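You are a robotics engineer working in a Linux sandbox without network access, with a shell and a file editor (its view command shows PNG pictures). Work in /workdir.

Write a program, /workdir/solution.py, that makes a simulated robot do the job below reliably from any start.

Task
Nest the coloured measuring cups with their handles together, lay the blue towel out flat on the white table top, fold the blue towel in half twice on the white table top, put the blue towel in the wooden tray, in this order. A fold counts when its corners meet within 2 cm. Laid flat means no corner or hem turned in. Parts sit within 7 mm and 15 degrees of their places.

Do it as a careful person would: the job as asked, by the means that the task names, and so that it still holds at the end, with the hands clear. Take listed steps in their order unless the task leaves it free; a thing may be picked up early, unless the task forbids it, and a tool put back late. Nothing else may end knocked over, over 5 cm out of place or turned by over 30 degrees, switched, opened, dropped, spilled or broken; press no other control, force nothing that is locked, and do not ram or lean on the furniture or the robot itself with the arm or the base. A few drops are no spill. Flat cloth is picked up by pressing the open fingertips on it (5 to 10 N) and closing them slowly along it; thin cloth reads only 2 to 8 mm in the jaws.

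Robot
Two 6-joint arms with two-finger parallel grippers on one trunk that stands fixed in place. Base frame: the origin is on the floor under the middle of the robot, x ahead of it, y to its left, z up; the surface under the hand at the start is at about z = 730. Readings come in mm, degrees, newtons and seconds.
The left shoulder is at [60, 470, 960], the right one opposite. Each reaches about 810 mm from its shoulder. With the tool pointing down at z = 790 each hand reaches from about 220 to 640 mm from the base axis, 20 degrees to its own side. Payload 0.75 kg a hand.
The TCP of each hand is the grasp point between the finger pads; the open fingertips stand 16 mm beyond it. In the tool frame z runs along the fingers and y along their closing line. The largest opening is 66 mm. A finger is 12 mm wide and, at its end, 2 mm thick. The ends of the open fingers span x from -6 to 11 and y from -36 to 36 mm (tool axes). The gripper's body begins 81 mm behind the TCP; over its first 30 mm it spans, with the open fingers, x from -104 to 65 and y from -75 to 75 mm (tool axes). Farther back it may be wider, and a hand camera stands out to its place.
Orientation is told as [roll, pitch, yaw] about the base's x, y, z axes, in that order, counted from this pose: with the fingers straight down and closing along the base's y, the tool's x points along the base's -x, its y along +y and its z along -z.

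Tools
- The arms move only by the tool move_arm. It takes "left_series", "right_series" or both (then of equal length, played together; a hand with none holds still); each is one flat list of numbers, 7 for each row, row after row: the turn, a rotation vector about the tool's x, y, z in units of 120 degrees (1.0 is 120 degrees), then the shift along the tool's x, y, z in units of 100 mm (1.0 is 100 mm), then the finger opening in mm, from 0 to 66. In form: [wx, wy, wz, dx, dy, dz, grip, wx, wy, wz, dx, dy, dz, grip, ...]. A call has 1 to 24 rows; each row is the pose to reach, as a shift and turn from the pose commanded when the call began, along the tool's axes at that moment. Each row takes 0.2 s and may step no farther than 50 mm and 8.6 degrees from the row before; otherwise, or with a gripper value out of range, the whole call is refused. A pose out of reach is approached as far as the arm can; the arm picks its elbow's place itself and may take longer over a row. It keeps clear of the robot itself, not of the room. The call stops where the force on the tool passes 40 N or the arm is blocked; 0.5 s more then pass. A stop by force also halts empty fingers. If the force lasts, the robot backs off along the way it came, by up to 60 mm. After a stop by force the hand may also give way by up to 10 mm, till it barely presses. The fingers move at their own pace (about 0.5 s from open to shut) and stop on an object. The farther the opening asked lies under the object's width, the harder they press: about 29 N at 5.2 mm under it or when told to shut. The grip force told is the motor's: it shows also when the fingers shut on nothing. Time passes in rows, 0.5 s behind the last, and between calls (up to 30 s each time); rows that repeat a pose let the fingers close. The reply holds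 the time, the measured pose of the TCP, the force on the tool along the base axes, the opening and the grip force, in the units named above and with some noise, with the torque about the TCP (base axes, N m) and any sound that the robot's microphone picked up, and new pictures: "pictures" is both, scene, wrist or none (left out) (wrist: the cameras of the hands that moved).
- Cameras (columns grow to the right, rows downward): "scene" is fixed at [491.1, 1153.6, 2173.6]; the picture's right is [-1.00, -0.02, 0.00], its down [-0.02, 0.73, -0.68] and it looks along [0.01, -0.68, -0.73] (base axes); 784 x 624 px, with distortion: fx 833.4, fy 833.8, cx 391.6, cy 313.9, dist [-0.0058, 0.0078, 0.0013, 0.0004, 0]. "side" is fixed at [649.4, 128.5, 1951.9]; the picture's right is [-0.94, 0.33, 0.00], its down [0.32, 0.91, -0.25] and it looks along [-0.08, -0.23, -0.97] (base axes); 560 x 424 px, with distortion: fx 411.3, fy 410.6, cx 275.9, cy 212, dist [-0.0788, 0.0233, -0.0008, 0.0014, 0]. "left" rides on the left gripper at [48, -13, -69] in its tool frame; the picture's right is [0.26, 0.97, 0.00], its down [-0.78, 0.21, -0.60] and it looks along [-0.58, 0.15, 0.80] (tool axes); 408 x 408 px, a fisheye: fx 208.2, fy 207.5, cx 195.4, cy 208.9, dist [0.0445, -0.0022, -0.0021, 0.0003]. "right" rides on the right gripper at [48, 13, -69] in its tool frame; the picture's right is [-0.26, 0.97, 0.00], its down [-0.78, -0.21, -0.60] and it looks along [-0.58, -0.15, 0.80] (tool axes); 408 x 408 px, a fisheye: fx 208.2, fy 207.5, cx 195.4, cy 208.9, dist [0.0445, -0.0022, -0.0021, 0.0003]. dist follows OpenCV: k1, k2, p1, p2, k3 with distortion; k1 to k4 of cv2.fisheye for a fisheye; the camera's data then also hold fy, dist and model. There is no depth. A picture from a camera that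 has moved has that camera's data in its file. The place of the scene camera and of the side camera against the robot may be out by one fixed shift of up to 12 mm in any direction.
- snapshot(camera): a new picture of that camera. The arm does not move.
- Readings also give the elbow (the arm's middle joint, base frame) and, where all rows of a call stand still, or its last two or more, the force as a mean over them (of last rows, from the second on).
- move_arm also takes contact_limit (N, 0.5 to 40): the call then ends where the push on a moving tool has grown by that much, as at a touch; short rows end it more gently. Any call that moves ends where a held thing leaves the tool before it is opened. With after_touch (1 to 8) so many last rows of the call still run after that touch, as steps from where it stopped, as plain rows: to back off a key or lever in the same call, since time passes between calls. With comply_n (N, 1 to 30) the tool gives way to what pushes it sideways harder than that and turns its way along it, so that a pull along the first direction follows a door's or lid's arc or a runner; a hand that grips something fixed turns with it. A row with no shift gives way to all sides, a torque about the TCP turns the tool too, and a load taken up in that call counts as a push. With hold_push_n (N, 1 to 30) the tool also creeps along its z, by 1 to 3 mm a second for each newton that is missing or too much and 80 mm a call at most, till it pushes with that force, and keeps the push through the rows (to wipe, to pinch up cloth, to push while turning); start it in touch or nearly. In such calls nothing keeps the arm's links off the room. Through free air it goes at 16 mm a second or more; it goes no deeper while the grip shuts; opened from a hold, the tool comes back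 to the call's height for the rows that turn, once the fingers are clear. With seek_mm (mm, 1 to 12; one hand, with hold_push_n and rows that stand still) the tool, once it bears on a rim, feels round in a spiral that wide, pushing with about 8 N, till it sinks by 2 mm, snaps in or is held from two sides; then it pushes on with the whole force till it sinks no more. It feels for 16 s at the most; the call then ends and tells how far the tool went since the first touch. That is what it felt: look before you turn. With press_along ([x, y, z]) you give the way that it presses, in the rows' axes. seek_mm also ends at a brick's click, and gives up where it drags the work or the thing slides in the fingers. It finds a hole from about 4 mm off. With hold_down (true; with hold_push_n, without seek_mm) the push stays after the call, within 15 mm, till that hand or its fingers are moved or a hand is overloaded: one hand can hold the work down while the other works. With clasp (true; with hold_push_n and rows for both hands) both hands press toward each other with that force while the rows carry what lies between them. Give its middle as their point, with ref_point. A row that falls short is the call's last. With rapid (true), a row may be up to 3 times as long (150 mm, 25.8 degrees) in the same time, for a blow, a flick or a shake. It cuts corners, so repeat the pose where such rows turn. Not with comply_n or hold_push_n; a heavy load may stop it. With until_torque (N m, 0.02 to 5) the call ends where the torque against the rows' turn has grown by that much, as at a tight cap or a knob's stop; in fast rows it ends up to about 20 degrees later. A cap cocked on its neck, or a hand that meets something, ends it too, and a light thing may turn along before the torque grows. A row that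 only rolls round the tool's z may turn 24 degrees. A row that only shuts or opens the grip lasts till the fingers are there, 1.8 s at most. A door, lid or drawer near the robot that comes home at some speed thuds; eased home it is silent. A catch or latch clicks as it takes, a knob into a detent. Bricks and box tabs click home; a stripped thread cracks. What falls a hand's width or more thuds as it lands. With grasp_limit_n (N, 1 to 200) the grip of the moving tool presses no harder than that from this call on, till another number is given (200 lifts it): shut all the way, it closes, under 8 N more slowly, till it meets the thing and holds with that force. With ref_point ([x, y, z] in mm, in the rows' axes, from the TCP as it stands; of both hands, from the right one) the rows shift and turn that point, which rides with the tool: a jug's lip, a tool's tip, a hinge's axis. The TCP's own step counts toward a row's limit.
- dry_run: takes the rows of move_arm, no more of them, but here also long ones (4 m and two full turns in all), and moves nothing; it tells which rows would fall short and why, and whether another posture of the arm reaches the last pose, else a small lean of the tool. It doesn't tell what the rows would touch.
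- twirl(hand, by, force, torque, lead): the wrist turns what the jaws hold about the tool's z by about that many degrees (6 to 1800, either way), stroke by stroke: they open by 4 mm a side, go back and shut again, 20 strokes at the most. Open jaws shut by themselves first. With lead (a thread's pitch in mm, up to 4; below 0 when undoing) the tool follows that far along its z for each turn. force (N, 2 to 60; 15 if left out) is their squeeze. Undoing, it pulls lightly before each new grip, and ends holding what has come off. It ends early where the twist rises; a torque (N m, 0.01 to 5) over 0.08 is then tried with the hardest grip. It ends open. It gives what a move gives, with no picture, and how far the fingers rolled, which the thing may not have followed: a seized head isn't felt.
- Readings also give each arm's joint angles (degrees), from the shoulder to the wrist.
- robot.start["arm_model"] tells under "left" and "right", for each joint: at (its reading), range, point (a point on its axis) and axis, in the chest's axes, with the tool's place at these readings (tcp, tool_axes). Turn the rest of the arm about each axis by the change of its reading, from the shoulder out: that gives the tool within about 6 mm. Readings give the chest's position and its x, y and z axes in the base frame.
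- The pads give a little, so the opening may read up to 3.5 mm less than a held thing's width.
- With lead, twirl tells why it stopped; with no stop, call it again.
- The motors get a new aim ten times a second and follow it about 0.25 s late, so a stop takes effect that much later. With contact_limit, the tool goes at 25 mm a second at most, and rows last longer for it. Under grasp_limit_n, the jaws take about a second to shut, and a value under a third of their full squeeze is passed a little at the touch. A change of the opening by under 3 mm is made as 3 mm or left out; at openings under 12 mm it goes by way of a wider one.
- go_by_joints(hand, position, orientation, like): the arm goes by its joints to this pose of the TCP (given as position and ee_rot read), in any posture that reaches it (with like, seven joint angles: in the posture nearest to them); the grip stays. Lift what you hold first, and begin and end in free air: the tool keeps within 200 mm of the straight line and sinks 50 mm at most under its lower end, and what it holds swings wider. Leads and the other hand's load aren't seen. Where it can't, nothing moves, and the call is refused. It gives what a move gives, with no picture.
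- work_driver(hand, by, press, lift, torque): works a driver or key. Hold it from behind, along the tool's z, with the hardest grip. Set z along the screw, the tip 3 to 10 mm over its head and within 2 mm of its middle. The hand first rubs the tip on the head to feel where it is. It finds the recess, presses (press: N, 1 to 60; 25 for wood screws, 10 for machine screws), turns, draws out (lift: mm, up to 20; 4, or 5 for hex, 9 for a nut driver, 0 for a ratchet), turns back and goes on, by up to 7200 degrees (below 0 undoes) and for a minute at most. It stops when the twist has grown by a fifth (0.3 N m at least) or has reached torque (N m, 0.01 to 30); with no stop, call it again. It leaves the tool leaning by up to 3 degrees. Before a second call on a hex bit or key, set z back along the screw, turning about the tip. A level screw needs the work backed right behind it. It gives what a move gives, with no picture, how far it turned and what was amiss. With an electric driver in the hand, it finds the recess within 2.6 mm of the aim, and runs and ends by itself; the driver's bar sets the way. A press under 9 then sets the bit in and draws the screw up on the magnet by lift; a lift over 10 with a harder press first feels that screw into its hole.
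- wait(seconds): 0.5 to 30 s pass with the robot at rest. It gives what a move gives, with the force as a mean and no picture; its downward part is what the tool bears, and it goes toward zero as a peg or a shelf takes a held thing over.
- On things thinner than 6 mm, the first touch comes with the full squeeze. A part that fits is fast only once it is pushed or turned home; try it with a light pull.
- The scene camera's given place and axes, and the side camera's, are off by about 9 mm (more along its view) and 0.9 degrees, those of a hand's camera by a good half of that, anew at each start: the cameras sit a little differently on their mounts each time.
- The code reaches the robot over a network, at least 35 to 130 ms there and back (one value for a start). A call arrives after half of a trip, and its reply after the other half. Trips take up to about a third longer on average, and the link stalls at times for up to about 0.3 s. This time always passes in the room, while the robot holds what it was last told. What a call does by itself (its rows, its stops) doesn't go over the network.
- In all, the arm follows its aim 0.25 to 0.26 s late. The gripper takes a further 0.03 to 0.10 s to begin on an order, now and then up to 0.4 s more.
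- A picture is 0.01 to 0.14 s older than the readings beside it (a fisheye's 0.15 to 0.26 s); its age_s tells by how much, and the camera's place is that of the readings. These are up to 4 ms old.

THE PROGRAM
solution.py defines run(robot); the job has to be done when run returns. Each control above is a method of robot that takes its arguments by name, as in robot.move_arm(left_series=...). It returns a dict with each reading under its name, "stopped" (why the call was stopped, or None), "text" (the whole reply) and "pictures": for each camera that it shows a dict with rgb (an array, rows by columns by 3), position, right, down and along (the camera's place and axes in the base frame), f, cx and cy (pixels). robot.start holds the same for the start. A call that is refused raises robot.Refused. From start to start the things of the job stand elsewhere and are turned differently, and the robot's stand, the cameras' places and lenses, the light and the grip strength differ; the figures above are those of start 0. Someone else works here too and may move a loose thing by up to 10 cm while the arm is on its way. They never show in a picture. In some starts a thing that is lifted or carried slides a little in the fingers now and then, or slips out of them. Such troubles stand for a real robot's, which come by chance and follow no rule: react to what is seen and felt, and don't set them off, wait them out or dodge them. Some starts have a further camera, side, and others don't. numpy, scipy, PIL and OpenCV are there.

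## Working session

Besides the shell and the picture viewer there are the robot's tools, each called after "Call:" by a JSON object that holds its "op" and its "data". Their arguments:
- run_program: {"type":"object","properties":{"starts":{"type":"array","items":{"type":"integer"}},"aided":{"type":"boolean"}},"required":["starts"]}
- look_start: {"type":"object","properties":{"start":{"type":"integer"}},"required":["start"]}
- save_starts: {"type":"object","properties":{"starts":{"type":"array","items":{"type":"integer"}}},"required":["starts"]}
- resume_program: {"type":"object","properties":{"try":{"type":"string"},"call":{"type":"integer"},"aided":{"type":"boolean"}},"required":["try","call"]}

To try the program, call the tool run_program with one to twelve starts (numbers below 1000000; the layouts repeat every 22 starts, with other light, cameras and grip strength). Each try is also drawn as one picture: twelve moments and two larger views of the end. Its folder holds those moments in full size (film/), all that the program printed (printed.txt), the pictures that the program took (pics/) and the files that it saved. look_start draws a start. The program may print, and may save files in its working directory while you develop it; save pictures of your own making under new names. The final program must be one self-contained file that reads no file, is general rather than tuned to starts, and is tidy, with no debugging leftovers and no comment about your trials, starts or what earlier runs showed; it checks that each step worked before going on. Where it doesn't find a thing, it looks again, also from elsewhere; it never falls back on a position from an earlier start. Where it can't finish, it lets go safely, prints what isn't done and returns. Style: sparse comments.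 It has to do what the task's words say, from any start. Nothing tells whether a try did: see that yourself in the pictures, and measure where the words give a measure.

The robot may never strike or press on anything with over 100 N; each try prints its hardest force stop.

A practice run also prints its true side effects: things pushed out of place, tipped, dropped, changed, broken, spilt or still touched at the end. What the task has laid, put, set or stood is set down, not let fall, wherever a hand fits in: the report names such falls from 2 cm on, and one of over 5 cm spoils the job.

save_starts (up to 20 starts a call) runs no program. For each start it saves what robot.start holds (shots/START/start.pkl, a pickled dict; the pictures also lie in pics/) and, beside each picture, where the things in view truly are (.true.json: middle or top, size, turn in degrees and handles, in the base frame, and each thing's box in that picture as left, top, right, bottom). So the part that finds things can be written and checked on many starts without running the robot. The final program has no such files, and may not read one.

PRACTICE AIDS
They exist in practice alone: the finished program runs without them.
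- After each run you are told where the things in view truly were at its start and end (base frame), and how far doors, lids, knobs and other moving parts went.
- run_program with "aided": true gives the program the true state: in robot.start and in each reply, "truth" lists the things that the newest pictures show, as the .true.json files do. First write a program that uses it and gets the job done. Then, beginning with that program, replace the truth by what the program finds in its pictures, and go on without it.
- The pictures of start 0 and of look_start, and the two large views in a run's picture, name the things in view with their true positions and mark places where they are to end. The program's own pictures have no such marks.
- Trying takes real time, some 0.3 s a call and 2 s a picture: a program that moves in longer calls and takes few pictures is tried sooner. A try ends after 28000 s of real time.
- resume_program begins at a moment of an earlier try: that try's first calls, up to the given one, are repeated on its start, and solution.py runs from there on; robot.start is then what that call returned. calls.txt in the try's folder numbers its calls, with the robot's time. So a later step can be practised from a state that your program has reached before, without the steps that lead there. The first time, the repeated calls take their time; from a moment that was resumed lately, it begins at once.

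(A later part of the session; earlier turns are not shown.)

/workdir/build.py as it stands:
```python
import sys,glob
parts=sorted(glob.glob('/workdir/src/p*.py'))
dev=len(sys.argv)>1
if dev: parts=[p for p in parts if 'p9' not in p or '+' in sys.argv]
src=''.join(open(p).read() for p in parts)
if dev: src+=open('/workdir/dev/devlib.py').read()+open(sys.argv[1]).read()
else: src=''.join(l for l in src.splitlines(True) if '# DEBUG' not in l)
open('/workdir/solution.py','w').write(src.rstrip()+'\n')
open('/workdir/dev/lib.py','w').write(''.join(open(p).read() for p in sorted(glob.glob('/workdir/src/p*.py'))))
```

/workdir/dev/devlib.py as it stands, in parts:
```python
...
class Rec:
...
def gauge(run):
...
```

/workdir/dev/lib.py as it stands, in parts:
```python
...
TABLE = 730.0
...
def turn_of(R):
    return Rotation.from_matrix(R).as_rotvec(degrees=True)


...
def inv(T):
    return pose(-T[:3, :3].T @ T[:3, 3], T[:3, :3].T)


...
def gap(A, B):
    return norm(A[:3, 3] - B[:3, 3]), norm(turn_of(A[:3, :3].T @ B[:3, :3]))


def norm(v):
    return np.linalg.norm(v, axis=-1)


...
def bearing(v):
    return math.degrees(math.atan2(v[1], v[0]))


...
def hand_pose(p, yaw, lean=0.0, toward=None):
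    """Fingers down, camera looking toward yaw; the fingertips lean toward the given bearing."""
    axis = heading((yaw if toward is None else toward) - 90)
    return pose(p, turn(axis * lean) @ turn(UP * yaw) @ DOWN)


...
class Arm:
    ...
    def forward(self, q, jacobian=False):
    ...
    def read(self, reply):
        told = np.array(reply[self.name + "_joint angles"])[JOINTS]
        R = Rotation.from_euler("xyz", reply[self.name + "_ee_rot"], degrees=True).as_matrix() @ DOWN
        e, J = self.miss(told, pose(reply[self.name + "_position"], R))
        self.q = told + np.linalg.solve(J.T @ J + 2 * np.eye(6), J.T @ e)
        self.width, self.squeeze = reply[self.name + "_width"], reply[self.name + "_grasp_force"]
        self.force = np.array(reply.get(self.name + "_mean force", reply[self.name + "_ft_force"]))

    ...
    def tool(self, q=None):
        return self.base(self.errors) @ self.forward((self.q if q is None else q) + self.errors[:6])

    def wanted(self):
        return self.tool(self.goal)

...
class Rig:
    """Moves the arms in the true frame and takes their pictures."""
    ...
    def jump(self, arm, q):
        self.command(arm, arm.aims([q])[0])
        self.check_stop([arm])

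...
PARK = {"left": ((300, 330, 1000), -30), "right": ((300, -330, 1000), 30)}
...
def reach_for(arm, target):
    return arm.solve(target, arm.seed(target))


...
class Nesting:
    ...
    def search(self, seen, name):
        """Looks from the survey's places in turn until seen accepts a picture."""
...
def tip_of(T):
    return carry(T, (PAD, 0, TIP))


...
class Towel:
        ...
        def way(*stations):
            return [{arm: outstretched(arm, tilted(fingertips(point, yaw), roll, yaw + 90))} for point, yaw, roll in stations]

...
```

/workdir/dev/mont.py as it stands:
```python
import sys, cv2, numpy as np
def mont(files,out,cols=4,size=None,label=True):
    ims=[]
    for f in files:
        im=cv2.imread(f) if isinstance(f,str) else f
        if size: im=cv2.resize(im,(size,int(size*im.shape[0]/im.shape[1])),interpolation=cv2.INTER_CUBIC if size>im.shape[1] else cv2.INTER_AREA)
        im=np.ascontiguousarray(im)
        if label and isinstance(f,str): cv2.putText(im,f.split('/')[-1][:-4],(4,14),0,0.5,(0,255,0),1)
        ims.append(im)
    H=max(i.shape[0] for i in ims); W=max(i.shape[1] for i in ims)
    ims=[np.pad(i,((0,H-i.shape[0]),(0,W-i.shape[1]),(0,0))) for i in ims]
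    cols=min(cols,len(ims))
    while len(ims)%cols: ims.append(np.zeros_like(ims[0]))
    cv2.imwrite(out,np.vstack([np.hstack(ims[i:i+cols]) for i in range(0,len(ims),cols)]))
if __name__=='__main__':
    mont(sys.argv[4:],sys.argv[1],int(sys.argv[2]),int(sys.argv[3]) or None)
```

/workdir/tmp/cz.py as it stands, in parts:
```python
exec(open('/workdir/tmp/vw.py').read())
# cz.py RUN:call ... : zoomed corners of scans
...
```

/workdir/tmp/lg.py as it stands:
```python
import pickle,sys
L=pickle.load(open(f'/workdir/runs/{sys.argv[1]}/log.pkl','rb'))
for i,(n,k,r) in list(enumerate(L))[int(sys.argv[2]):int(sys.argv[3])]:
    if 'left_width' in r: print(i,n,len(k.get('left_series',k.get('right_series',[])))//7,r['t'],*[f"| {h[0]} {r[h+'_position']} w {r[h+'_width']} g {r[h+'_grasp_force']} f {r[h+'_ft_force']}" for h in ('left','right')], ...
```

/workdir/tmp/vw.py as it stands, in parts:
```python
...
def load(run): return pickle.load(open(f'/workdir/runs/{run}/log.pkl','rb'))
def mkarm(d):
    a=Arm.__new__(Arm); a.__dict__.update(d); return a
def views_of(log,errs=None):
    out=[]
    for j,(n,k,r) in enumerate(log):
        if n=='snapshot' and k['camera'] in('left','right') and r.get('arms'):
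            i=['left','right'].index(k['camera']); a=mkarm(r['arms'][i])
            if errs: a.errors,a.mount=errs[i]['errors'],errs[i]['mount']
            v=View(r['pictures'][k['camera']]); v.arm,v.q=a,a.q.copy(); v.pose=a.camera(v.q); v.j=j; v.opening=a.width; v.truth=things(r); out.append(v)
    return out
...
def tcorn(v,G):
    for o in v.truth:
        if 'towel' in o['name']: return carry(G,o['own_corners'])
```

View /workdir/tmp/m.png

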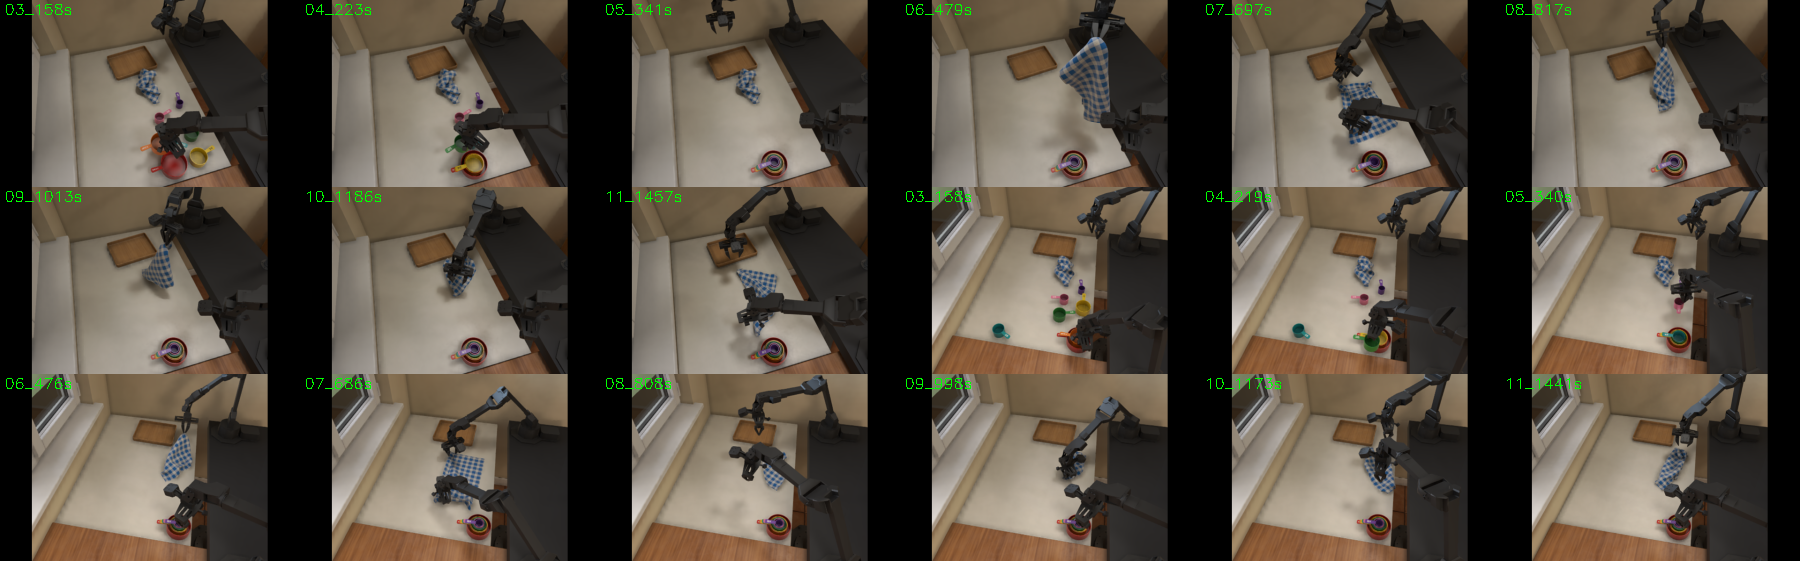

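```bash
cd /workdir && cat > tmp/tr.py <<'E'
exec(open('/workdir/tmp/vw.py').read())
ims=[]
for run in sys.argv[1:]:
    log=load(run); G=gauge(run); print(run); n=0
    for v in views_of(log):
        r=log[v.j][2]; R=mkarm(r['arms'][1])
        if v.arm.name=='left' and R.grip==0 and abs(tip_of(R.wanted())[2]-TABLE-110)<15:
            t=tcorn(v,G); tip=tip_of(R.tool())
            if t is None: continue
            d=norm(t-tip); o=d.argsort(); print('  ',v.j,'w',R.width,'dist',d[o].round(),'ids',o,'z',(t[o,2]-TABLE).round()); n+=1
            if n<=3: im=np.ascontiguousarray(v.rgb[...,::-1]); cv2.putText(im,f'{run[4:]} {v.j}',(4,16),0,0.6,(0,255,0),2); ims.append(im)
            if n>=6: break
mont(ims,'/workdir/tmp/m.png',6,300)
E
python3 tmp/tr.py 044_start{0,1,2,3,4,17}
```

```text
044_start0
   283 w 3.1 dist [ 28. 137. 143. 359.] ids [3 2 0 1] z [88.  1.  1.  1.]
   308 w 2.3 dist [ 48. 197. 293. 397.] ids [1 2 0 3] z [122.   1.   1.   1.]
   468 w 2.3 dist [132. 150. 247. 267.] ids [3 2 1 0] z [23.  1.  1.  1.]
   493 w 2.6 dist [ 36. 112. 122. 197.] ids [1 2 0 3] z [101.   2.  23.   1.]
   518 w 1.8 dist [134. 188. 217. 217.] ids [3 0 2 1] z [24.  1. 10.  1.]
   558 w 2.3 dist [ 31. 167. 334. 413.] ids [1 2 0 3] z [103.   6.   3.   7.]
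044_start1
   267 w 4.3 dist [  9. 175. 221. 406.] ids [3 0 2 1] z [116.   1.   1.   1.]
   292 w 3.4 dist [ 48. 191. 242. 357.] ids [1 2 0 3] z [109.   8.   1.  11.]
   317 w 2.8 dist [ 39. 128. 318. 404.] ids [3 0 2 1] z [81.  1.  1.  3.]
   342 w 1.9 dist [ 39. 150. 279. 449.] ids [1 2 0 3] z [76.  1.  1.  1.]
   492 w 1.6 dist [ 26. 135. 231. 393.] ids [3 0 2 1] z [93.  1.  1. 22.]
   517 w 2.5 dist [ 33. 159. 271. 382.] ids [1 2 0 3] z [124.   1.   9.   1.]
044_start2
   291 w 3.0 dist [ 52. 158. 185. 353.] ids [3 0 2 1] z [64.  1.  1.  1.]
   316 w 2.3 dist [ 32. 189. 319. 444.] ids [1 2 0 3] z [116.   6.   1.  12.]
   430 w 2.3 dist [ 43. 144. 286. 441.] ids [0 3 1 2] z [77. 12.  1. 10.]
   472 w 2.3 dist [ 38. 160. 306. 390.] ids [1 2 0 3] z [77.  8.  1.  1.]
   512 w 3.0 dist [ 31. 161. 292. 322.] ids [3 0 2 1] z [104.   1.   8.  14.]
   537 w 2.3 dist [ 23. 210. 245. 435.] ids [1 2 0 3] z [128.  22.   8.   9.]
044_start3
   331 w 2.9 dist [ 59. 155. 171. 360.] ids [3 2 0 1] z [59.  1.  8.  1.]
   356 w 2.2 dist [ 35. 157. 272. 424.] ids [1 2 0 3] z [114.   1.   1.  19.]
   510 w 2.2 dist [ 60. 143. 248. 404.] ids [0 3 1 2] z [77. 12.  1.  2.]
   535 w 2.2 dist [ 35. 161. 338. 396.] ids [2 1 3 0] z [124.  10.   1.   5.]
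   560 w 2.9 dist [ 55. 178. 232. 370.] ids [0 3 1 2] z [73. 27. 15.  1.]
   587 w 2.9 dist [ 49. 133. 254. 365.] ids [2 1 3 0] z [92.  1.  1.  8.]
044_start4
   260 w 4.3 dist [ 49. 196. 248. 346.] ids [3 0 2 1] z [63. 19.  3.  1.]
   285 w 3.1 dist [ 34.  93. 192. 379.] ids [1 2 0 3] z [118.  36.  20.  14.]
   325 w 2.1 dist [ 35. 188. 347. 445.] ids [3 0 2 1] z [118.   1.   1.   5.]
   472 w 1.8 dist [165. 167. 219. 255.] ids [2 3 0 1] z [2. 1. 7. 8.]
   497 w 2.9 dist [ 98. 123. 149. 152.] ids [3 2 0 1] z [40. 10.  1.  1.]
   522 w 3.8 dist [ 69. 152. 170. 172.] ids [3 2 1 0] z [88.  6.  6. 14.]
044_start17
   309 w 3.8 dist [ 40. 129. 203. 298.] ids [3 0 2 1] z [88.  1.  1.  1.]
   334 w 2.9 dist [ 90. 126. 329. 370.] ids [1 2 3 0] z [26.  7. 17.  1.]
   359 w 3.7 dist [ 40. 114. 371. 386.] ids [3 0 2 1] z [94.  1.  1.  1.]
   384 w 11.4 dist [112. 113. 368. 398.] ids [1 2 0 3] z [9. 1. 5. 0.]
```

View /workdir/tmp/m.png

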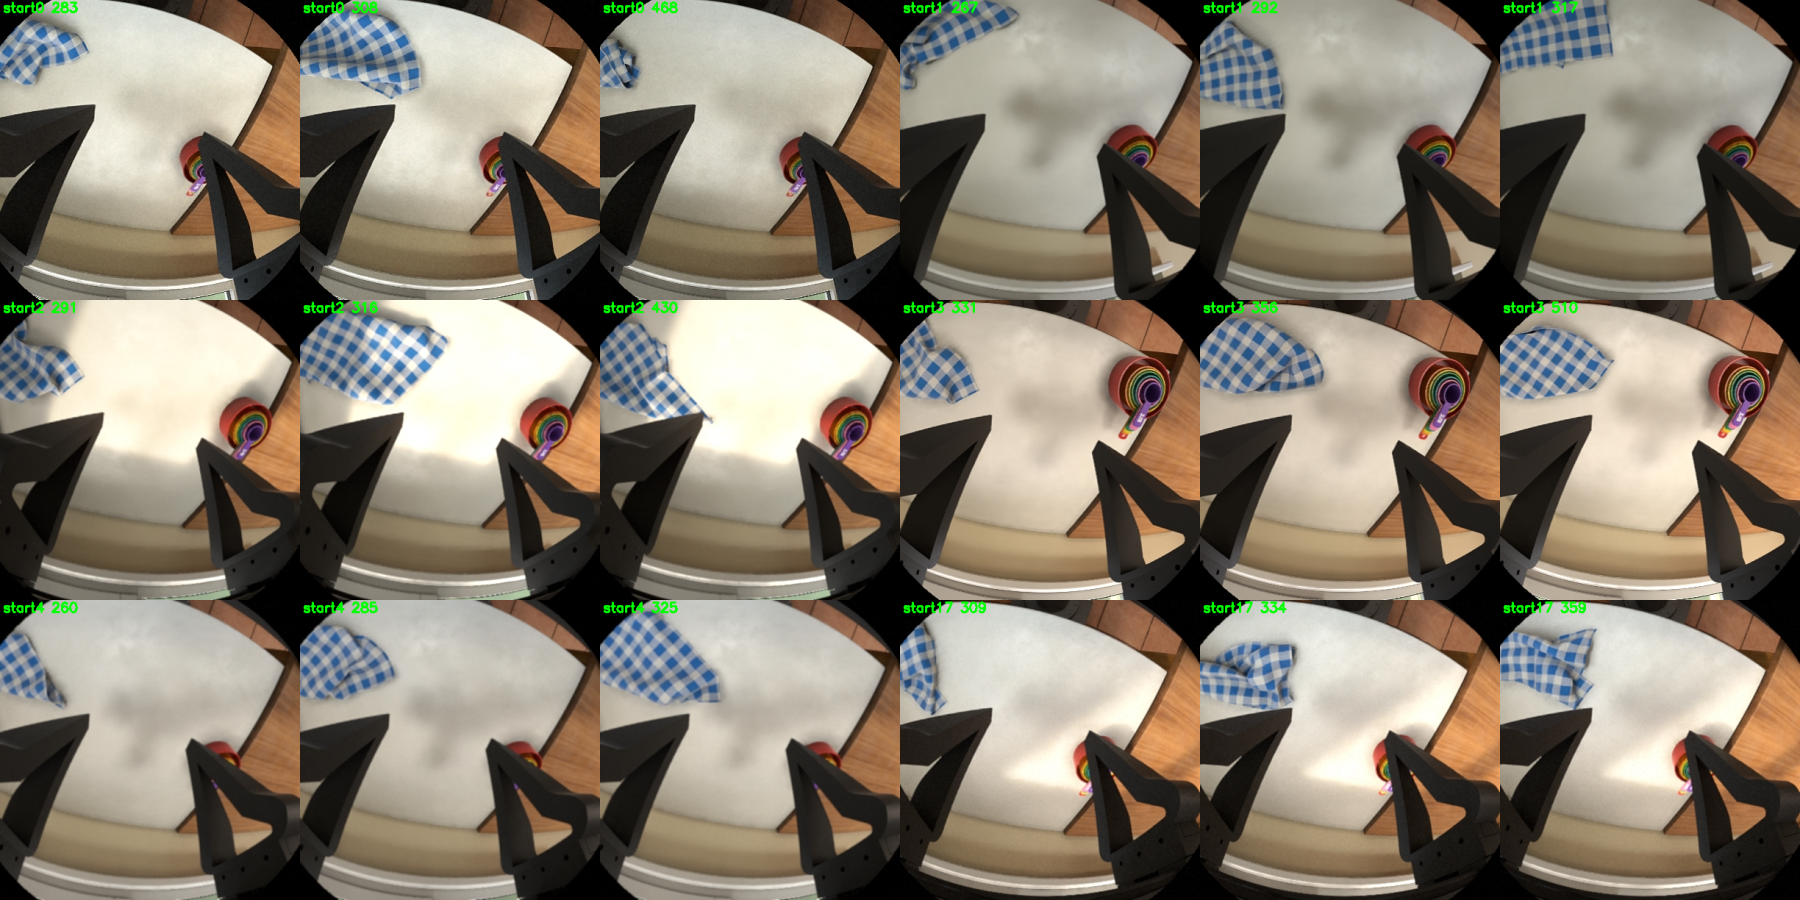

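```bash
cd /workdir && grep -n "hold_push" dev/*.py | cut -c1-220; grep -l hold_push runs/*/solution.py | tr '\n' ' '; python3 tmp/lg.py 044_start6 640 646 | cut -c1-220; python3 - <<'E'
import pickle
L=pickle.load(open('/workdir/runs/044_start6/log.pkl','rb'))
print(L[643][2]['text'][:1500])
E
```

```text
640 move_arm 8 834.7 | l [299.7, 330.1, 1001.1] w 65.7 g 0.2 f [4.4, -3.1, 2.2] | r [490.5, -228.7, 985.2] w 65.7 g 0.0 f [-4.3, -1.3, -0.7] 
641 move_arm 13 837.9 | l [297.5, 332.0, 999.8] w 65.7 g 0.0 f [3.5, -2.8, 2.0] | r [395.5, -165.1, 829.3] w 49.5 g 0.0 f [1.5, 1.2, 1.9] 
642 move_arm 8 840.0 | l [297.3, 332.2, 999.7] w 65.7 g 0.0 f [3.2, -1.8, 1.4] | r [395.2, -163.9, 751.6] w 49.5 g 0.1 f [1.7, 0.5, 2.7] 
643 move_arm 13 844.0 | l [297.1, 332.4, 999.6] w 65.7 g 0.0 f [2.7, -1.7, -0.1] | r [393.4, -165.5, 750.2] w 0.0 g 26.1 f [0.3, 0.8, 1.6] 
644 move_arm 4 845.4 | l [297.0, 332.5, 999.7] w 65.7 g 0.0 f [3.6, -1.7, 0.4] | r [395.3, -164.4, 820.6] w 0.0 g 25.5 f [-1.5, -0.4, -2.9] 
645 move_arm 1 846.4 | l [297.0, 332.5, 999.7] w 65.7 g 0.2 f [2.9, -2.0, 0.1] | r [395.1, -164.9, 821.4] w 49.8 g 0.1 f [-1.0, -0.4, -3.7] 
t: 844.0
left_position: [297.1, 332.4, 999.6]
left_ee_rot: [-1.1, 0.6, -27.9]
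left_ft_force: [2.7, -1.7, -0.1]
left_mean force: [3.41, -2.39, 0.58]
left_torque: [0.06, 0.06, -0.01]
left_width: 65.7
left_grasp_force: 0.0
left_joint angles: [29.3, -14.3, 0.0, 117.0, 1.1, 77.8, 1.2]
left_elbow: [46.0, 478.0, 1265.1]
right_position: [393.4, -165.5, 750.2]
right_ee_rot: [-0.4, 0.9, -83.2]
right_ft_force: [0.3, 0.8, 1.6]
right_mean force: [0.19, 0.3, 1.48]
right_torque: [-0.08, 0.13, -0.04]
right_width: 0.0
right_grasp_force: 26.1
right_joint angles: [42.0, 38.7, 0.0, 95.0, 1.3, 46.1, 124.2]
right_elbow: [234.1, -313.0, 1156.9]
right joints allow a turn about the tool's z of: [50.0, -300.0]
chest position: [-0.1, 0.1, 960.0]
chest axes: [[1.0, 0.0, 0.0], [0.0, 1.0, 0.0], [0.0, 0.0, 1.0]]
```

```bash
cd /workdir && cat > tmp/stf.py <<'E'
exec(open('/workdir/tmp/vw.py').read())
for run,js in (('044_start6',range(640,646)),('044_start3',[390,391,392,393,410,411,412,413,711,712,713])):
  log=load(run)
  for j in js:
    n,k,r=log[j]
    for i,h in enumerate(('left','right')):
        if h+'_series' not in k: continue
        A=mkarm(r['arms'][i]); A.read(r); T,J=A.forward(A.q,True); F=np.r_[r[h+'_ft_force'],np.array(r[h+'_torque'])*1000]
        tau=np.degrees(J[:3]).T@F[:3]+J[3:].T@F[3:]
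        print(j,h[0],'aim-q',(A.aim-A.q).round(2).tolist(),'tau',tau.round().astype(int).tolist(),'dz',round((A.forward(A.aim)-T)[2,3],1),'fz',F[2],'z',round(tip_of(A.tool())[2]-TABLE,1),'way',A.way.astype(int))
E
python3 tmp/stf.py
```

```text
640 l aim-q [-0.06, -1.69, 0.46, -0.11, -0.0, 0.23] tau [138, -417, -2084, 99, -1093, -10] dz 5.8 fz 2.2 z 256.1 way [-1 -1  1  1 -1 -1]
641 r aim-q [0.29, 0.02, 0.13, -0.03, -0.42, 0.44] tau [-35, -994, -1059, -56, -268, -19] dz -0.7 fz 1.9 z 83.0 way [ 1  1  1 -1 -1  1]
642 r aim-q [0.22, 0.15, -0.04, -0.18, -0.31, 0.38] tau [-363, -1412, -1095, -115, -180, 12] dz -1.0 fz 2.7 z 5.4 way [ 1  1  1 -1 -1  1]
643 r aim-q [0.07, -0.01, -0.5, -0.06, -0.07, 0.18] tau [135, -731, -507, 110, -1, 43] dz 2.0 fz 1.6 z 4.0 way [0 0 0 0 0 0]
644 r aim-q [0.13, -2.23, -0.55, -0.23, -0.2, 0.24] tau [304, 1373, 1097, 104, 144, 17] dz 20.3 fz -2.9 z 74.3 way [ 0 -1 -1 -1  1  0]
645 r aim-q [0.1, -2.17, -0.46, -0.06, -0.53, 0.23] tau [201, 1726, 1203, 55, 113, -31] dz 19.5 fz -3.7 z 75.1 way [ 0 -1 -1 -1  1  0]
390 l aim-q [-0.15, -3.44, 0.38, -0.14, -0.38, -0.42] tau [165, 47, -2380, 13, -1586, -14] dz 25.6 fz -2.5 z 72.9 way [ 1 -1  1  1 -1 -1]
390 r aim-q [0.34, -2.28, 0.23, -0.06, -0.23, 0.03] tau [-328, 238, -1657, -183, -989, -5] dz 13.4 fz -2.5 z 77.7 way [ 1 -1  1  0 -1 -1]
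391 l aim-q [-0.32, -0.32, 0.1, -0.09, -0.82, -0.35] tau [-244, -3404, 102, -149, 1350, 30] dz 2.1 fz 10.5 z 2.3 way [ 1  1  1  1 -1 -1]
391 r aim-q [0.06, -0.32, -0.3, 0.4, -0.51, -0.46] tau [-128, -179, 1203, 28, 809, 37] dz 3.0 fz 2.9 z 3.7 way [ 1  1 -1  0 -1 -1]
392 l aim-q [-0.31, 0.49, -0.35, -0.2, -0.13, -0.02] tau [408, -5819, 104, 147, 1995, 13] dz -2.7 fz 16.6 z 2.2 way [ 0  1 -1  0  1  0]
392 r aim-q [0.26, 0.35, -0.4, 0.06, -0.05, 0.03] tau [-476, -3302, 798, -181, 1282, -28] dz -1.1 fz 12.5 z 2.4 way [ 1  1 -1  0  1  1]
393 l aim-q [-0.09, -5.39, -0.49, -0.11, 1.97, -0.04] tau [-20, 689, 1480, -18, 682, -24] dz 47.3 fz -0.3 z 49.3 way [ 1 -1 -1  1  1  0]
393 r aim-q [0.06, -4.4, -1.09, -0.3, 2.91, 0.29] tau [-135, 220, 380, 15, 212, 48] dz 33.3 fz -0.1 z 55.1 way [ 1 -1 -1  0  1  1]
410 l aim-q [0.13, -0.63, -0.24, -0.07, -0.3, -0.41] tau [-414, 1474, 2957, 157, 2446, 14] dz 7.8 fz 0.3 z 81.3 way [ 1  1 -1 -1  1 -1]
410 r aim-q [-0.16, -0.45, 0.22, -0.06, -0.33, -0.29] tau [-28, -929, -710, -94, -55, -18] dz 2.9 fz 1.9 z 79.7 way [-1  1  1 -1 -1 -1]
411 l aim-q [-0.13, -0.51, -0.38, 0.16, -0.56, 0.01] tau [-860, 794, 2349, -73, 2192, 15] dz 7.1 fz 2.6 z 3.9 way [-1  1 -1 -1 -1  1]
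411 r aim-q [-0.05, -0.31, -0.26, 0.04, -0.45, -0.18] tau [-246, -668, 1155, -36, 1116, 7] dz 3.9 fz 3.7 z 4.8 way [-1  1 -1 -1 -1 -1]
412 l aim-q [0.79, 0.6, -0.11, 0.55, 0.17, -0.02] tau [-1073, -7564, -4387, -881, -598, -26] dz -6.0 fz 11.8 z 3.3 way [ 1  1 -1  0  1  1]
412 r aim-q [0.57, -1.42, 0.76, 0.39, -0.23, 0.41] tau [-1038, -3662, -3462, -427, -1320, 7] dz 9.0 fz 4.6 z 4.9 way [ 1 -1  1  0 -1  1]
413 l aim-q [0.11, -2.75, -1.16, -0.0, 0.43, -0.06] tau [-129, 2096, 1158, 73, 6, 2] dz 34.2 fz -3.7 z 74.1 way [ 1 -1 -1  1  1 -1]
413 r aim-q [-0.02, -2.54, -0.85, 0.28, 0.55, -0.3] tau [-309, 1458, 595, -42, -234, -21] dz 26.2 fz -3.4 z 72.1 way [ 1 -1 -1  0  1  1]
711 l aim-q [-0.27, -1.35, -0.24, 0.69, -0.22, -0.93] tau [713, 751, 1903, -80, 1701, 3] dz 17.0 fz 0.9 z 74.7 way [-1  1 -1  1 -1 -1]
711 r aim-q [-0.15, -0.51, 0.39, -0.11, -0.31, -0.48] tau [401, -1655, -1413, 129, -328, -15] dz 2.8 fz 2.9 z 79.9 way [-1  1  1  0 -1 -1]
712 l aim-q [-0.18, -1.03, 0.72, 0.12, -0.81, -1.08] tau [849, -3443, 360, 424, 2321, 86] dz 7.6 fz 10.1 z 6.2 way [-1  1 -1  1 -1 -1]
712 r aim-q [-0.16, -0.42, -0.26, 0.17, -0.51, -0.37] tau [-175, -988, 1122, -9, 1245, -22] dz 5.0 fz 4.5 z 4.0 way [-1  1 -1  0 -1 -1]
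713 l aim-q [0.63, 0.53, 0.39, -0.66, -0.23, -0.19] tau [-190, -9290, -3053, 884, 1589, 25] dz -8.6 fz 18.7 z 6.1 way [ 1  1 -1 -1  0  1]
713 r aim-q [0.59, -1.42, 0.41, 0.11, -0.06, 0.42] tau [-977, -3432, -3916, -340, -1554, 15] dz 10.8 fz 3.5 z 3.8 way [ 1 -1  1  0 -1  1]
```

```bash
cd /workdir && cat > tmp/oor.py <<'E'
exec(open('/workdir/tmp/vw.py').read())
for run in sys.argv[1:]:
    log=load(run); last=None
    for j,(n,k,r) in enumerate(log):
        if 'out of reach' in r.get('text','') and r.get('arms'):
            for i,h in enumerate(('left','right')):
                if h+'_series' not in k: continue
                A=mkarm(r['arms'][i]); A.read(r); W=A.forward(A.aim); T=A.forward(A.q)
                if gap(W,T)[0]<6 and len(k)>1: continue
                if last is None or norm(last-W[:3,3])>12:
                    print(run,j,h,'aim',W[:3,3].round(),'wrist',(W[:3,3]-200*W[:3,2]).round(),'yaw',round(bearing(-W[:3,0])),'got',T[:3,3].round(),'q',A.aim.round(),[l[:200] for l in r['text'].split('\n') if 'out of reach' in l])
                last=W[:3,3]
E
python3 tmp/oor.py 044_start{0,1,2,3,4,5,6,7,10,13,16,17} | cut -c1-380; sed -n '1,/NESTED/p' runs/044_start6/printed.txt | grep -v -E "^  (held|outer|in|down|placed)" | cut -c1-100 | uniq -c | head -50
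```

```text
044_start6 91 right aim [264.  90. 805.] wrist [136.  41. 950.] yaw 11 got [265.  80. 820.] q [ 82.  49.  74. -55.  47. 103.] ["right hand out of reach, approached as far as the arm can: row 7 (row 7: the arm would meet the robot's body; short by 6.0 mm and 0.0 degrees)"]
044_start6 133 right aim [254.  85. 807.] wrist [140.   7. 951.] yaw 27 got [255.  75. 821.] q [ 81.  43.  85. -62.  35.  99.] ["right hand out of reach, approached as far as the arm can: row 7 (row 7: the arm would meet the robot's body; short by 6.0 mm and 0.0 degrees)"]
044_start6 175 right aim [260.  84. 800.] wrist [151.  34. 960.] yaw 20 got [259.  80. 811.] q [ 80.  47.  76. -45.  44.  88.] ["right hand out of reach, approached as far as the arm can: row 8 (row 8: the arm would meet the robot's body; short by 13.0 mm and 0.0 degrees)"]
044_start6 281 right aim [253.  66. 791.] wrist [170.   9. 963.] yaw 30 got [253.  65. 800.] q [ 77.  43.  83. -35.  36.  72.] ["right hand out of reach, approached as far as the arm can: row 2 (row 2: the arm would meet the robot's body; short by 5.0 mm and 0.0 degrees)"]
044_start6 433 right aim [266.  79. 793.] wrist [182.  20. 964.] yaw 31 got [266.  78. 793.] q [ 76.  45.  78. -34.  37.  68.] ["right hand out of reach, approached as far as the arm can: row 4 (row 4: the arm would meet the robot's body; short by 4.0 mm and 0.0 degrees)"]
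044_start7 90 left aim [220.  -8. 811.] wrist [ 218.  -11. 1011.] yaw 45 got [220.  -6. 823.] q [ 72.  41.  77.  -1.  63. 117.] ["left hand out of reach, approached as far as the arm can: row 4 (row 4: the arm would meet the robot's body; short by 16.0 mm and 0.0 degrees)"]
044_start10 280 left aim [193. -27. 808.] wrist [ 195.  -30. 1007.] yaw -57 got [196. -21. 852.] q [75. 43. 73.  0. 65. 18.] ["left hand out of reach, approached as far as the arm can: row 1 (row 1: the arm would meet the robot's body; short by 6.0 mm and 0.0 degrees)"]
044_start16 214 left aim [206. 231. 806.] wrist [ 199.  226. 1006.] yaw 54 got [212. 224. 853.] q [ 60.   9. 135.  -4.  37. 118.] ["left hand out of reach, approached as far as the arm can: row 2 (row 2: the arm would meet the robot's body; short by 30.0 mm and 1.0 degrees)"]
044_start17 398 left aim [234. -73. 753.] wrist [204. -50. 949.] yaw -58 got [233. -66. 806.] q [74. 53. 65. -8. 53. 21.] ["left hand out of reach, approached as far as the arm can: row 1 (row 1: the arm would meet the robot's body; short by 24.0 mm and 0.0 degrees)"]
044_start17 398 right aim [ 381. -332.  751.] wrist [ 364. -340.  950.] yaw 170 got [ 371. -337.  793.] q [  23.   24.  125.    0.   25. -147.] ["left hand out of reach, approached as far as the arm can: row 1 (row 1: the arm would meet the robot's body; short by 24.0 mm and 0.0 degrees)"]
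044_start17 412 left aim [234. -73. 753.] wrist [203. -51. 949.] yaw -56 got [233. -66. 806.] q [75. 53. 65. -8. 53. 23.] ["left hand out of reach, approached as far as the arm can: row 1 (row 1: the arm would meet the robot's body; short by 16.0 mm and 0.0 degrees)"]
044_start17 412 right aim [ 381. -331.  751.] wrist [ 364. -339.  950.] yaw 171 got [ 374. -334.  793.] q [  23.   25.  125.    0.   25. -148.] ["left hand out of reach, approached as far as the arm can: row 1 (row 1: the arm would meet the robot's body; short by 16.0 mm and 0.0 degrees)"]
044_start17 426 left aim [232. -72. 753.] wrist [202. -50. 949.] yaw -56 got [231. -62. 809.] q [75. 53. 66. -8. 53. 23.] ["left hand out of reach, approached as far as the arm can: row 1 (row 1: the arm would meet the robot's body; short by 4.0 mm and 0.0 degrees)"]
044_start17 426 right aim [ 379. -334.  751.] wrist [ 362. -341.  950.] yaw 170 got [ 370. -336.  809.] q [  23.   24.  126.    0.   25. -147.] ["left hand out of reach, approached as far as the arm can: row 1 (row 1: the arm would meet the robot's body; short by 4.0 mm and 0.0 degrees)"]
044_start17 440 left aim [232. -72. 753.] wrist [202. -50. 949.] yaw -57 got [233. -64. 808.] q [75. 53. 66. -8. 53. 23.] ["left hand out of reach, approached as far as the arm can: row 1 (row 1: the arm would meet the robot's body; short by 19.0 mm and 0.0 degrees)"]
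044_start17 440 right aim [ 381. -332.  751.] wrist [ 364. -339.  950.] yaw 171 got [ 375. -335.  791.] q [  23.   25.  125.    0.   25. -148.] ["left hand out of reach, approached as far as the arm can: row 1 (row 1: the arm would meet the robot's body; short by 19.0 mm and 0.0 degrees)"]
044_start17 454 left aim [232. -72. 753.] wrist [201. -50. 949.] yaw -56 got [232. -65. 807.] q [75. 53. 66. -9. 53. 24.] ["left hand out of reach, approached as far as the arm can: row 2 (row 2: the arm would meet the robot's body; short by 19.0 mm and 0.0 degrees)"]
044_start17 454 right aim [ 379. -334.  751.] wrist [ 362. -342.  950.] yaw 170 got [ 371. -337.  793.] q [  23.   24.  126.    0.   25. -147.] ["left hand out of reach, approached as far as the arm can: row 2 (row 2: the arm would meet the robot's body; short by 19.0 mm and 0.0 degrees)"]
044_start17 468 left aim [232. -71. 753.] wrist [201. -49. 949.] yaw -56 got [232. -64. 808.] q [75. 53. 66. -9. 53. 24.] ["left hand out of reach, approached as far as the arm can: row 1 (row 1: the arm would meet the robot's body; short by 20.0 mm and 0.0 degrees)"]
044_start17 468 right aim [ 381. -332.  751.] wrist [ 364. -339.  950.] yaw 171 got [ 375. -334.  789.] q [  23.   25.  125.    0.   25. -148.] ["left hand out of reach, approached as far as the arm can: row 1 (row 1: the arm would meet the robot's body; short by 20.0 mm and 0.0 degrees)"]
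044_start17 482 left aim [232. -72. 753.] wrist [202. -50. 949.] yaw -57 got [231. -65. 809.] q [75. 53. 66. -8. 53. 22.] ["left hand out of reach, approached as far as the arm can: row 1 (row 1: the arm would meet the robot's body; short by 23.0 mm and 0.0 degrees)"]
044_start17 482 right aim [ 382. -331.  751.] wrist [ 365. -339.  950.] yaw 171 got [ 375. -334.  795.] q [  23.   25.  125.    0.   25. -148.] ["left hand out of reach, approached as far as the arm can: row 1 (row 1: the arm would meet the robot's body; short by 23.0 mm and 0.0 degrees)"]
044_start17 496 left aim [232. -71. 753.] wrist [202. -48. 949.] yaw -56 got [232. -63. 808.] q [75. 53. 66. -8. 53. 23.] ["left hand out of reach, approached as far as the arm can: row 1 (row 1: the arm would meet the robot's body; short by 20.0 mm and 0.0 degrees)"]
044_start17 496 right aim [ 377. -337.  751.] wrist [ 360. -344.  950.] yaw 168 got [ 370. -338.  792.] q [  23.   24.  126.    0.   24. -146.] ["left hand out of reach, approached as far as the arm can: row 1 (row 1: the arm would meet the robot's body; short by 20.0 mm and 0.0 degrees)"]
044_start17 510 left aim [232. -71. 752.] wrist [203. -48. 949.] yaw -58 got [233. -64. 808.] q [75. 53. 66. -8. 53. 21.] ["left hand out of reach, approached as far as the arm can: row 1 (row 1: the arm would meet the robot's body; short by 20.0 mm and 0.0 degrees)"]
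044_start17 510 right aim [ 381. -332.  751.] wrist [ 364. -339.  950.] yaw 171 got [ 376. -334.  792.] q [  23.   25.  125.    0.   25. -148.] ["left hand out of reach, approached as far as the arm can: row 1 (row 1: the arm would meet the robot's body; short by 20.0 mm and 0.0 degrees)"]
044_start17 524 left aim [233. -72. 753.] wrist [203. -49. 949.] yaw -58 got [232. -64. 808.] q [75. 53. 66. -8. 53. 22.] ["left hand out of reach, approached as far as the arm can: row 2 (row 2: the arm would meet the robot's body; short by 19.0 mm and 0.0 degrees)"]
044_start17 524 right aim [ 379. -334.  751.] wrist [ 362. -342.  950.] yaw 170 got [ 372. -337.  792.] q [  23.   24.  126.    0.   25. -147.] ["left hand out of reach, approached as far as the arm can: row 2 (row 2: the arm would meet the robot's body; short by 19.0 mm and 0.0 degrees)"]
044_start17 538 left aim [233. -72. 753.] wrist [202. -50. 949.] yaw -57 got [231. -65. 809.] q [75. 53. 66. -8. 53. 23.] ["left hand out of reach, approached as far as the arm can: row 2 (row 2: the arm would meet the robot's body; short by 20.0 mm and 0.0 degrees)"]
044_start17 538 right aim [ 379. -334.  751.] wrist [ 362. -341.  950.] yaw 171 got [ 371. -335.  791.] q [  23.   24.  126.    0.   25. -148.] ["left hand out of reach, approached as far as the arm can: row 2 (row 2: the arm would meet the robot's body; short by 20.0 mm and 0.0 degrees)"]
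044_start17 552 left aim [232. -71. 753.] wrist [202. -49. 949.] yaw -57 got [231. -64. 810.] q [75. 53. 66. -8. 53. 23.] ["left hand out of reach, approached as far as the arm can: row 1 (row 1: the arm would meet the robot's body; short by 21.0 mm and 0.0 degrees)"]
044_start17 552 right aim [ 381. -332.  751.] wrist [ 364. -340.  950.] yaw 170 got [ 374. -335.  795.] q [  23.   24.  125.    0.   25. -147.] ["left hand out of reach, approached as far as the arm can: row 1 (row 1: the arm would meet the robot's body; short by 21.0 mm and 0.0 degrees)"]
044_start17 566 left aim [232. -70. 753.] wrist [202. -47. 949.] yaw -57 got [233. -63. 807.] q [75. 53. 67. -8. 53. 22.] ["left hand out of reach, approached as far as the arm can: row 1 (row 1: the arm would meet the robot's body; short by 22.0 mm and 0.0 degrees)"]
044_start17 566 right aim [ 381. -331.  751.] wrist [ 364. -339.  950.] yaw 171 got [ 375. -334.  792.] q [  23.   25.  125.    0.   25. -148.] ["left hand out of reach, approached as far as the arm can: row 1 (row 1: the arm would meet the robot's body; short by 22.0 mm and 0.0 degrees)"]
044_start17 580 left aim [232. -71. 753.] wrist [202. -48. 949.] yaw -58 got [230. -62. 811.] q [75. 53. 66. -8. 53. 22.] ["left hand out of reach, approached as far as the arm can: row 1 (row 1: the arm would meet the robot's body; short by 24.0 mm and 0.0 degrees)"]
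044_start17 580 right aim [ 381. -331.  751.] wrist [ 364. -339.  950.] yaw 171 got [ 375. -333.  794.] q [  23.   25.  125.    0.   25. -148.] ["left hand out of reach, approached as far as the arm can: row 1 (row 1: the arm would meet the robot's body; short by 24.0 mm and 0.0 degrees)"]
044_start17 594 left aim [232. -70. 753.] wrist [202. -47. 949.] yaw -57 got [231. -63. 809.] q [75. 53. 67. -8. 53. 22.] ["left hand out of reach, approached as far as the arm can: row 1 (row 1: the arm would meet the robot's body; short by 19.0 mm and 0.0 degrees)"]
044_start17 594 right aim [ 382. -331.  751.] wrist [ 365. -338.  950.] yaw 171 got [ 376. -333.  788.] q [  23.   25.  125.    0.   25. -148.] ["left hand out of reach, approached as far as the arm can: row 1 (row 1: the arm would meet the robot's body; short by 19.0 mm and 0.0 degrees)"]
044_start17 608 left aim [232. -72. 753.] wrist [201. -50. 949.] yaw -55 got [232. -62. 808.] q [75. 53. 66. -9. 53. 25.] ["left hand out of reach, approached as far as the arm can: row 1 (row 1: the arm would meet the robot's body; short by 20.0 mm and 0.0 degrees)"]
044_start17 608 right aim [ 381. -332.  751.] wrist [ 364. -340.  950.] yaw 170 got [ 373. -333.  793.] q [  23.   24.  125.    0.   25. -147.] ["left hand out of reach, approached as far as the arm can: row 1 (row 1: the arm would meet the robot's body; short by 20.0 mm and 0.0 degrees)"]
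044_start17 622 left aim [232. -70. 753.] wrist [202. -48. 949.] yaw -57 got [230. -64. 810.] q [75. 53. 66. -8. 53. 23.] ["left hand out of reach, approached as far as the arm can: row 1 (row 1: the arm would meet the robot's body; short by 4.0 mm and 0.0 degrees)"]
044_start17 622 right aim [ 379. -334.  751.] wrist [ 362. -341.  950.] yaw 170 got [ 373. -336.  808.] q [  23.   24.  126.    0.   25. -147.] ["left hand out of reach, approached as far as the arm can: row 1 (row 1: the arm would meet the robot's body; short by 4.0 mm and 0.0 degrees)"]
044_start17 636 left aim [232. -72. 753.] wrist [201. -50. 949.] yaw -56 got [231. -65. 809.] q [75. 53. 66. -9. 53. 24.] ["left hand out of reach, approached as far as the arm can: row 1 (row 1: the arm would meet the robot's body; short by 3.0 mm and 0.0 degrees)"]
044_start17 636 right aim [ 378. -336.  751.] wrist [ 361. -343.  950.] yaw 169 got [ 370. -338.  809.] q [  23.   24.  126.    0.   25. -147.] ["left hand out of reach, approached as far as the arm can: row 1 (row 1: the arm would meet the robot's body; short by 3.0 mm and 0.0 degrees)"]
044_start17 650 left aim [232. -71. 752.] wrist [203. -48. 949.] yaw -58 got [232. -63. 808.] q [75. 53. 66. -8. 53. 21.] ["left hand out of reach, approached as far as the arm can: row 2 (row 2: the arm would meet the robot's body; short by 20.0 mm and 0.0 degrees)"]
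044_start17 650 right aim [ 379. -334.  751.] wrist [ 362. -341.  950.] yaw 170 got [ 372. -337.  791.] q [  23.   24.  126.    0.   25. -147.] ["left hand out of reach, approached as far as the arm can: row 2 (row 2: the arm would meet the robot's body; short by 20.0 mm and 0.0 degrees)"]
044_start17 664 left aim [232. -71. 753.] wrist [202. -49. 949.] yaw -56 got [231. -62. 809.] q [75. 53. 66. -8. 53. 23.] ["left hand out of reach, approached as far as the arm can: row 1 (row 1: the arm would meet the robot's body; short by 20.0 mm and 0.0 degrees)"]
044_start17 664 right aim [ 377. -336.  751.] wrist [ 360. -344.  950.] yaw 168 got [ 370. -339.  791.] q [  23.   24.  126.    0.   24. -146.] ["left hand out of reach, approached as far as the arm can: row 1 (row 1: the arm would meet the robot's body; short by 20.0 mm and 0.0 degrees)"]
      1 yellow left 0 [ 0.4 -0.4  0.9] [282. 238.]
      1 red left 0 [0.4 0.2 1.3] [390. 280.]
      1 orange right 43 [-0.2  0.5 -0.9] [282.  42.]
      1 move stopped: out of reach
      1 orange right 43 [-2.7 -3.3  0.1] [282.  42.]
      1 move stopped: out of reach
      1 orange right 43 [-4.8 -3.6  1.8] [282.  42.]
      1 move stopped: out of reach
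      1 orange right 37 [-4.3 -1.4 -1.5] [282.  42.]
      1 move stopped: out of reach
      1 orange right 37 [-1.6 -1.5 -0.1] [282.  42.]
      1 move stopped: out of reach
      1 orange right 37 [-3.4 -2.7  0.1] [282.  42.]
      1 move stopped: out of reach
      1 orange right 37 [-5.1 -2.8  0.5] [282.  42.]
      1 move stopped: out of reach
      1 orange right 37 [-2.1 -3.2 -0. ] [282.  42.]
      1 move stopped: out of reach
      1 orange right 37 [-1.5 -4.3  0.9] [282.  42.]
      1 move stopped: out of reach
      1 orange right 30 [ 0.4 -1.6 -0.5] [282.  28.]
      1 move stopped: out of reach
      1 orange right 30 [-0.7  0.5  0.1] [282.  28.]
      1 move stopped: out of reach
      1 orange right 30 [-1.7  0.6  0.1] [282.  28.]
      1 move stopped: out of reach
      1 orange right 30 [ 0.1  0.3 -0.2] [282.  28.]
      1 move stopped: out of reach
      1 orange right 30 [-0.6 -0.4  0. ] [282.  28.]
      1 move stopped: out of reach
      1 orange right 30 [-2.1 -1.4  0.3] [282.  28.]
      1 move stopped: out of reach
      1 orange right 30 [-2.6 -0.6  0.1] [282.  28.]
      1 move stopped: out of reach
      1 orange right 30 [-1.8  0.1 -0. ] [296.  42.]
      1 move stopped: out of reach
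      1 orange right 30 [-0.3 -3.  -0.2] [296.  42.]
      1 orange left 0 [ 1.7 -0.   3.8] nest
      1 orange left 0 [-1.3 -0.7 -0.1] nest
      1 yellow left 0 [0.1 0.2 0.8] nest
      1 green left 0 [-0.3  0.3  0.6] nest
      1 teal left 0 [-0.2 -1.2 -0.4] nest
      1 pink left 0 [19.4 -1.3 -0.6] nest
      1 pink left 0 [-0.5  0.3  1.3] nest
      1 purple left 0 [ 0.6 -0.6  1.5] nest
      1 NESTED 603 771.3
```

```bash
cd /workdir && cat > dev/k1.py <<'E'

def run(robot):
    rec=Rec(robot); rig=Rig(rec); rec.rig=rig; out=[]
    for arm in rig.arms: rig.jump(arm, reach_for(arm, hand_pose(*PARK[arm.name])))
    arm=rig.left; O=inv(arm.forward(arm.aim)); first=True
    for y in (0,250):
      for z in (745,775,810,850,900,960):
        for yaw,lean in [(a,0) for a in (-135,-90,-45,0,45,90)]+[(0,25),(0,40),(-60,30),(0,-25),(45,25)]:
            if y==250 and (lean or z in(775,850,960)): continue
            xs=np.linspace(350,120,24); rows=[]
            for x in xs:
                T=O@hand_pose((x,y,z),yaw,lean); rows+=[*turn_of(T[:3,:3])/120,*T[:3,3]/100,66]
            try: t=robot.dry_run(left_series=[float(v) for v in rows])['text']
            except robot.Refused as e: t='REF '+str(e)
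            if first: print(t[:900]); first=False
            out.append((y,z,yaw,lean,t))
    pickle.dump(out,open('dry.pkl','wb'))
E
python3 build.py dev/k1.py
```

```text
(no output)
```

Call:
{"op": "run_program", "data": {"starts": [16], "aided": true}}

```text
start 16: the program ran to its end; ended at 7 s after 86 calls; force stops 0; side effects: none; picture: runs/045_start16/film.png
truly, at the start (base frame, mm): plastic measure middle [583.0, 112.0, 753.0], turned -5.0 degrees; plastic measure middle [570.0, -115.0, 753.0], turned 58.0 degrees; plastic measure middle [265.0, 231.0, 753.0], turned -104.0 degrees; plastic measure middle [323.0, 103.0, 752.0], turned 180.0 degrees; plastic measure middle [520.0, 238.0, 752.0], turned 6.0 degrees; plastic measure middle [353.0, -6.0, 752.0], turned -165.0 degrees; plastic measure middle [242.0, -96.0, 751.0], turned -77.0 degrees; blue towel middle [329.0, -224.0, 759.0], its own corners [[377.0, -214.0, 731.0], [331.0, -363.0, 731.0], [378.0, -280.0, 788.0], [294.0, -97.0, 731.0]], 19% lying open; white table top top [495.0, -190.0, 730.0], turned 90.0 degrees; wooden tray top [471.0, -551.0, 736.0], turned -87.0 degrees; wooden tray middle [471.0, -551.0, 745.0], turned -87.0 degrees
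truly, at the end (base frame, mm): plastic measure middle [583.0, 112.0, 753.0], turned -5.0 degrees; plastic measure middle [570.0, -115.0, 753.0], turned 58.0 degrees; plastic measure middle [265.0, 231.0, 753.0], turned -104.0 degrees; plastic measure middle [323.0, 103.0, 752.0], turned 180.0 degrees; plastic measure middle [520.0, 238.0, 752.0], turned 6.0 degrees; plastic measure middle [353.0, -6.0, 752.0], turned -165.0 degrees; plastic measure middle [242.0, -96.0, 751.0], turned -77.0 degrees; blue towel middle [329.0, -224.0, 759.0], its own corners [[377.0, -214.0, 731.0], [331.0, -363.0, 731.0], [378.0, -280.0, 788.0], [294.0, -97.0, 731.0]], 19% lying open; white table top top [495.0, -190.0, 730.0], turned 90.0 degrees; wooden tray top [471.0, -551.0, 736.0], turned -87.0 degrees; wooden tray middle [471.0, -551.0, 745.0], turned -87.0 degrees
left hand would fall short: row 12, 13, 14, 15, 16, 17, 18, 19, 20, 21, 22, 23, 24 (row 12: the arm would meet the robot's body; short by 4.0 mm and 0.0 degrees; no clear posture reaches the last pose from here)
```

```bash
cd /workdir && cat > tmp/k1.py <<'E'
import pickle,re,numpy as np
D=pickle.load(open('/workdir/runs/045_start16/dry.pkl','rb')); tab={}
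for y,z,yaw,lean,t in D:
    m=re.search(r'row (\d+): ([^;]*); short by ([\d.]+)',t)
    v='  -- ' if not m else f"{350-10*(int(m[1])-1)+min(float(m[3]),10):4.0f}{'b' if 'body' in m[2] else '?'}"
    tab.setdefault((y,yaw,lean),[]).append(f'{z}:{v}')
for k,v in tab.items(): print(k,*v)
E
python3 tmp/k1.py
```

```text
(0, -135, 0) 745: 244b 775: 240b 810: 226b 850: 206b 900:  --  960:  -- 
(0, -90, 0) 745: 255b 775: 238b 810: 230b 850: 214b 900:  --  960:  -- 
(0, -45, 0) 745: 240b 775: 240b 810: 226b 850: 210b 900:  --  960:  -- 
(0, 0, 0) 745: 243b 775: 206b 810: 195b 850: 187b 900:  --  960:  -- 
(0, 45, 0) 745: 240b 775: 240b 810: 226b 850: 210b 900:  --  960:  -- 
(0, 90, 0) 745: 254b 775: 237b 810: 230b 850: 214b 900:  --  960:  -- 
(0, 0, 25) 745: 270b 775: 270b 810: 210b 850: 180b 900:  --  960:  -- 
(0, 0, 40) 745: 300b 775: 280b 810: 280b 850: 176b 900:  --  960:  -- 
(0, -60, 30) 745: 275b 775: 269b 810: 250b 850: 210b 900:  --  960:  -- 
(0, 0, -25) 745: 359? 775: 190b 810: 194b 850: 180b 900: 358? 960: 360?
(0, 45, 25) 745: 270b 775: 260b 810: 240b 850: 205b 900:  --  960:  -- 
(250, -135, 0) 745: 244b 810: 226b 900:  -- 
(250, -90, 0) 745: 255b 810: 230b 900:  -- 
(250, -45, 0) 745: 240b 810: 227b 900:  -- 
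(250, 0, 0) 745: 244b 810: 195b 900:  -- 
(250, 45, 0) 745: 240b 810: 227b 900:  -- 
(250, 90, 0) 745: 254b 810: 230b 900:  -- 
```

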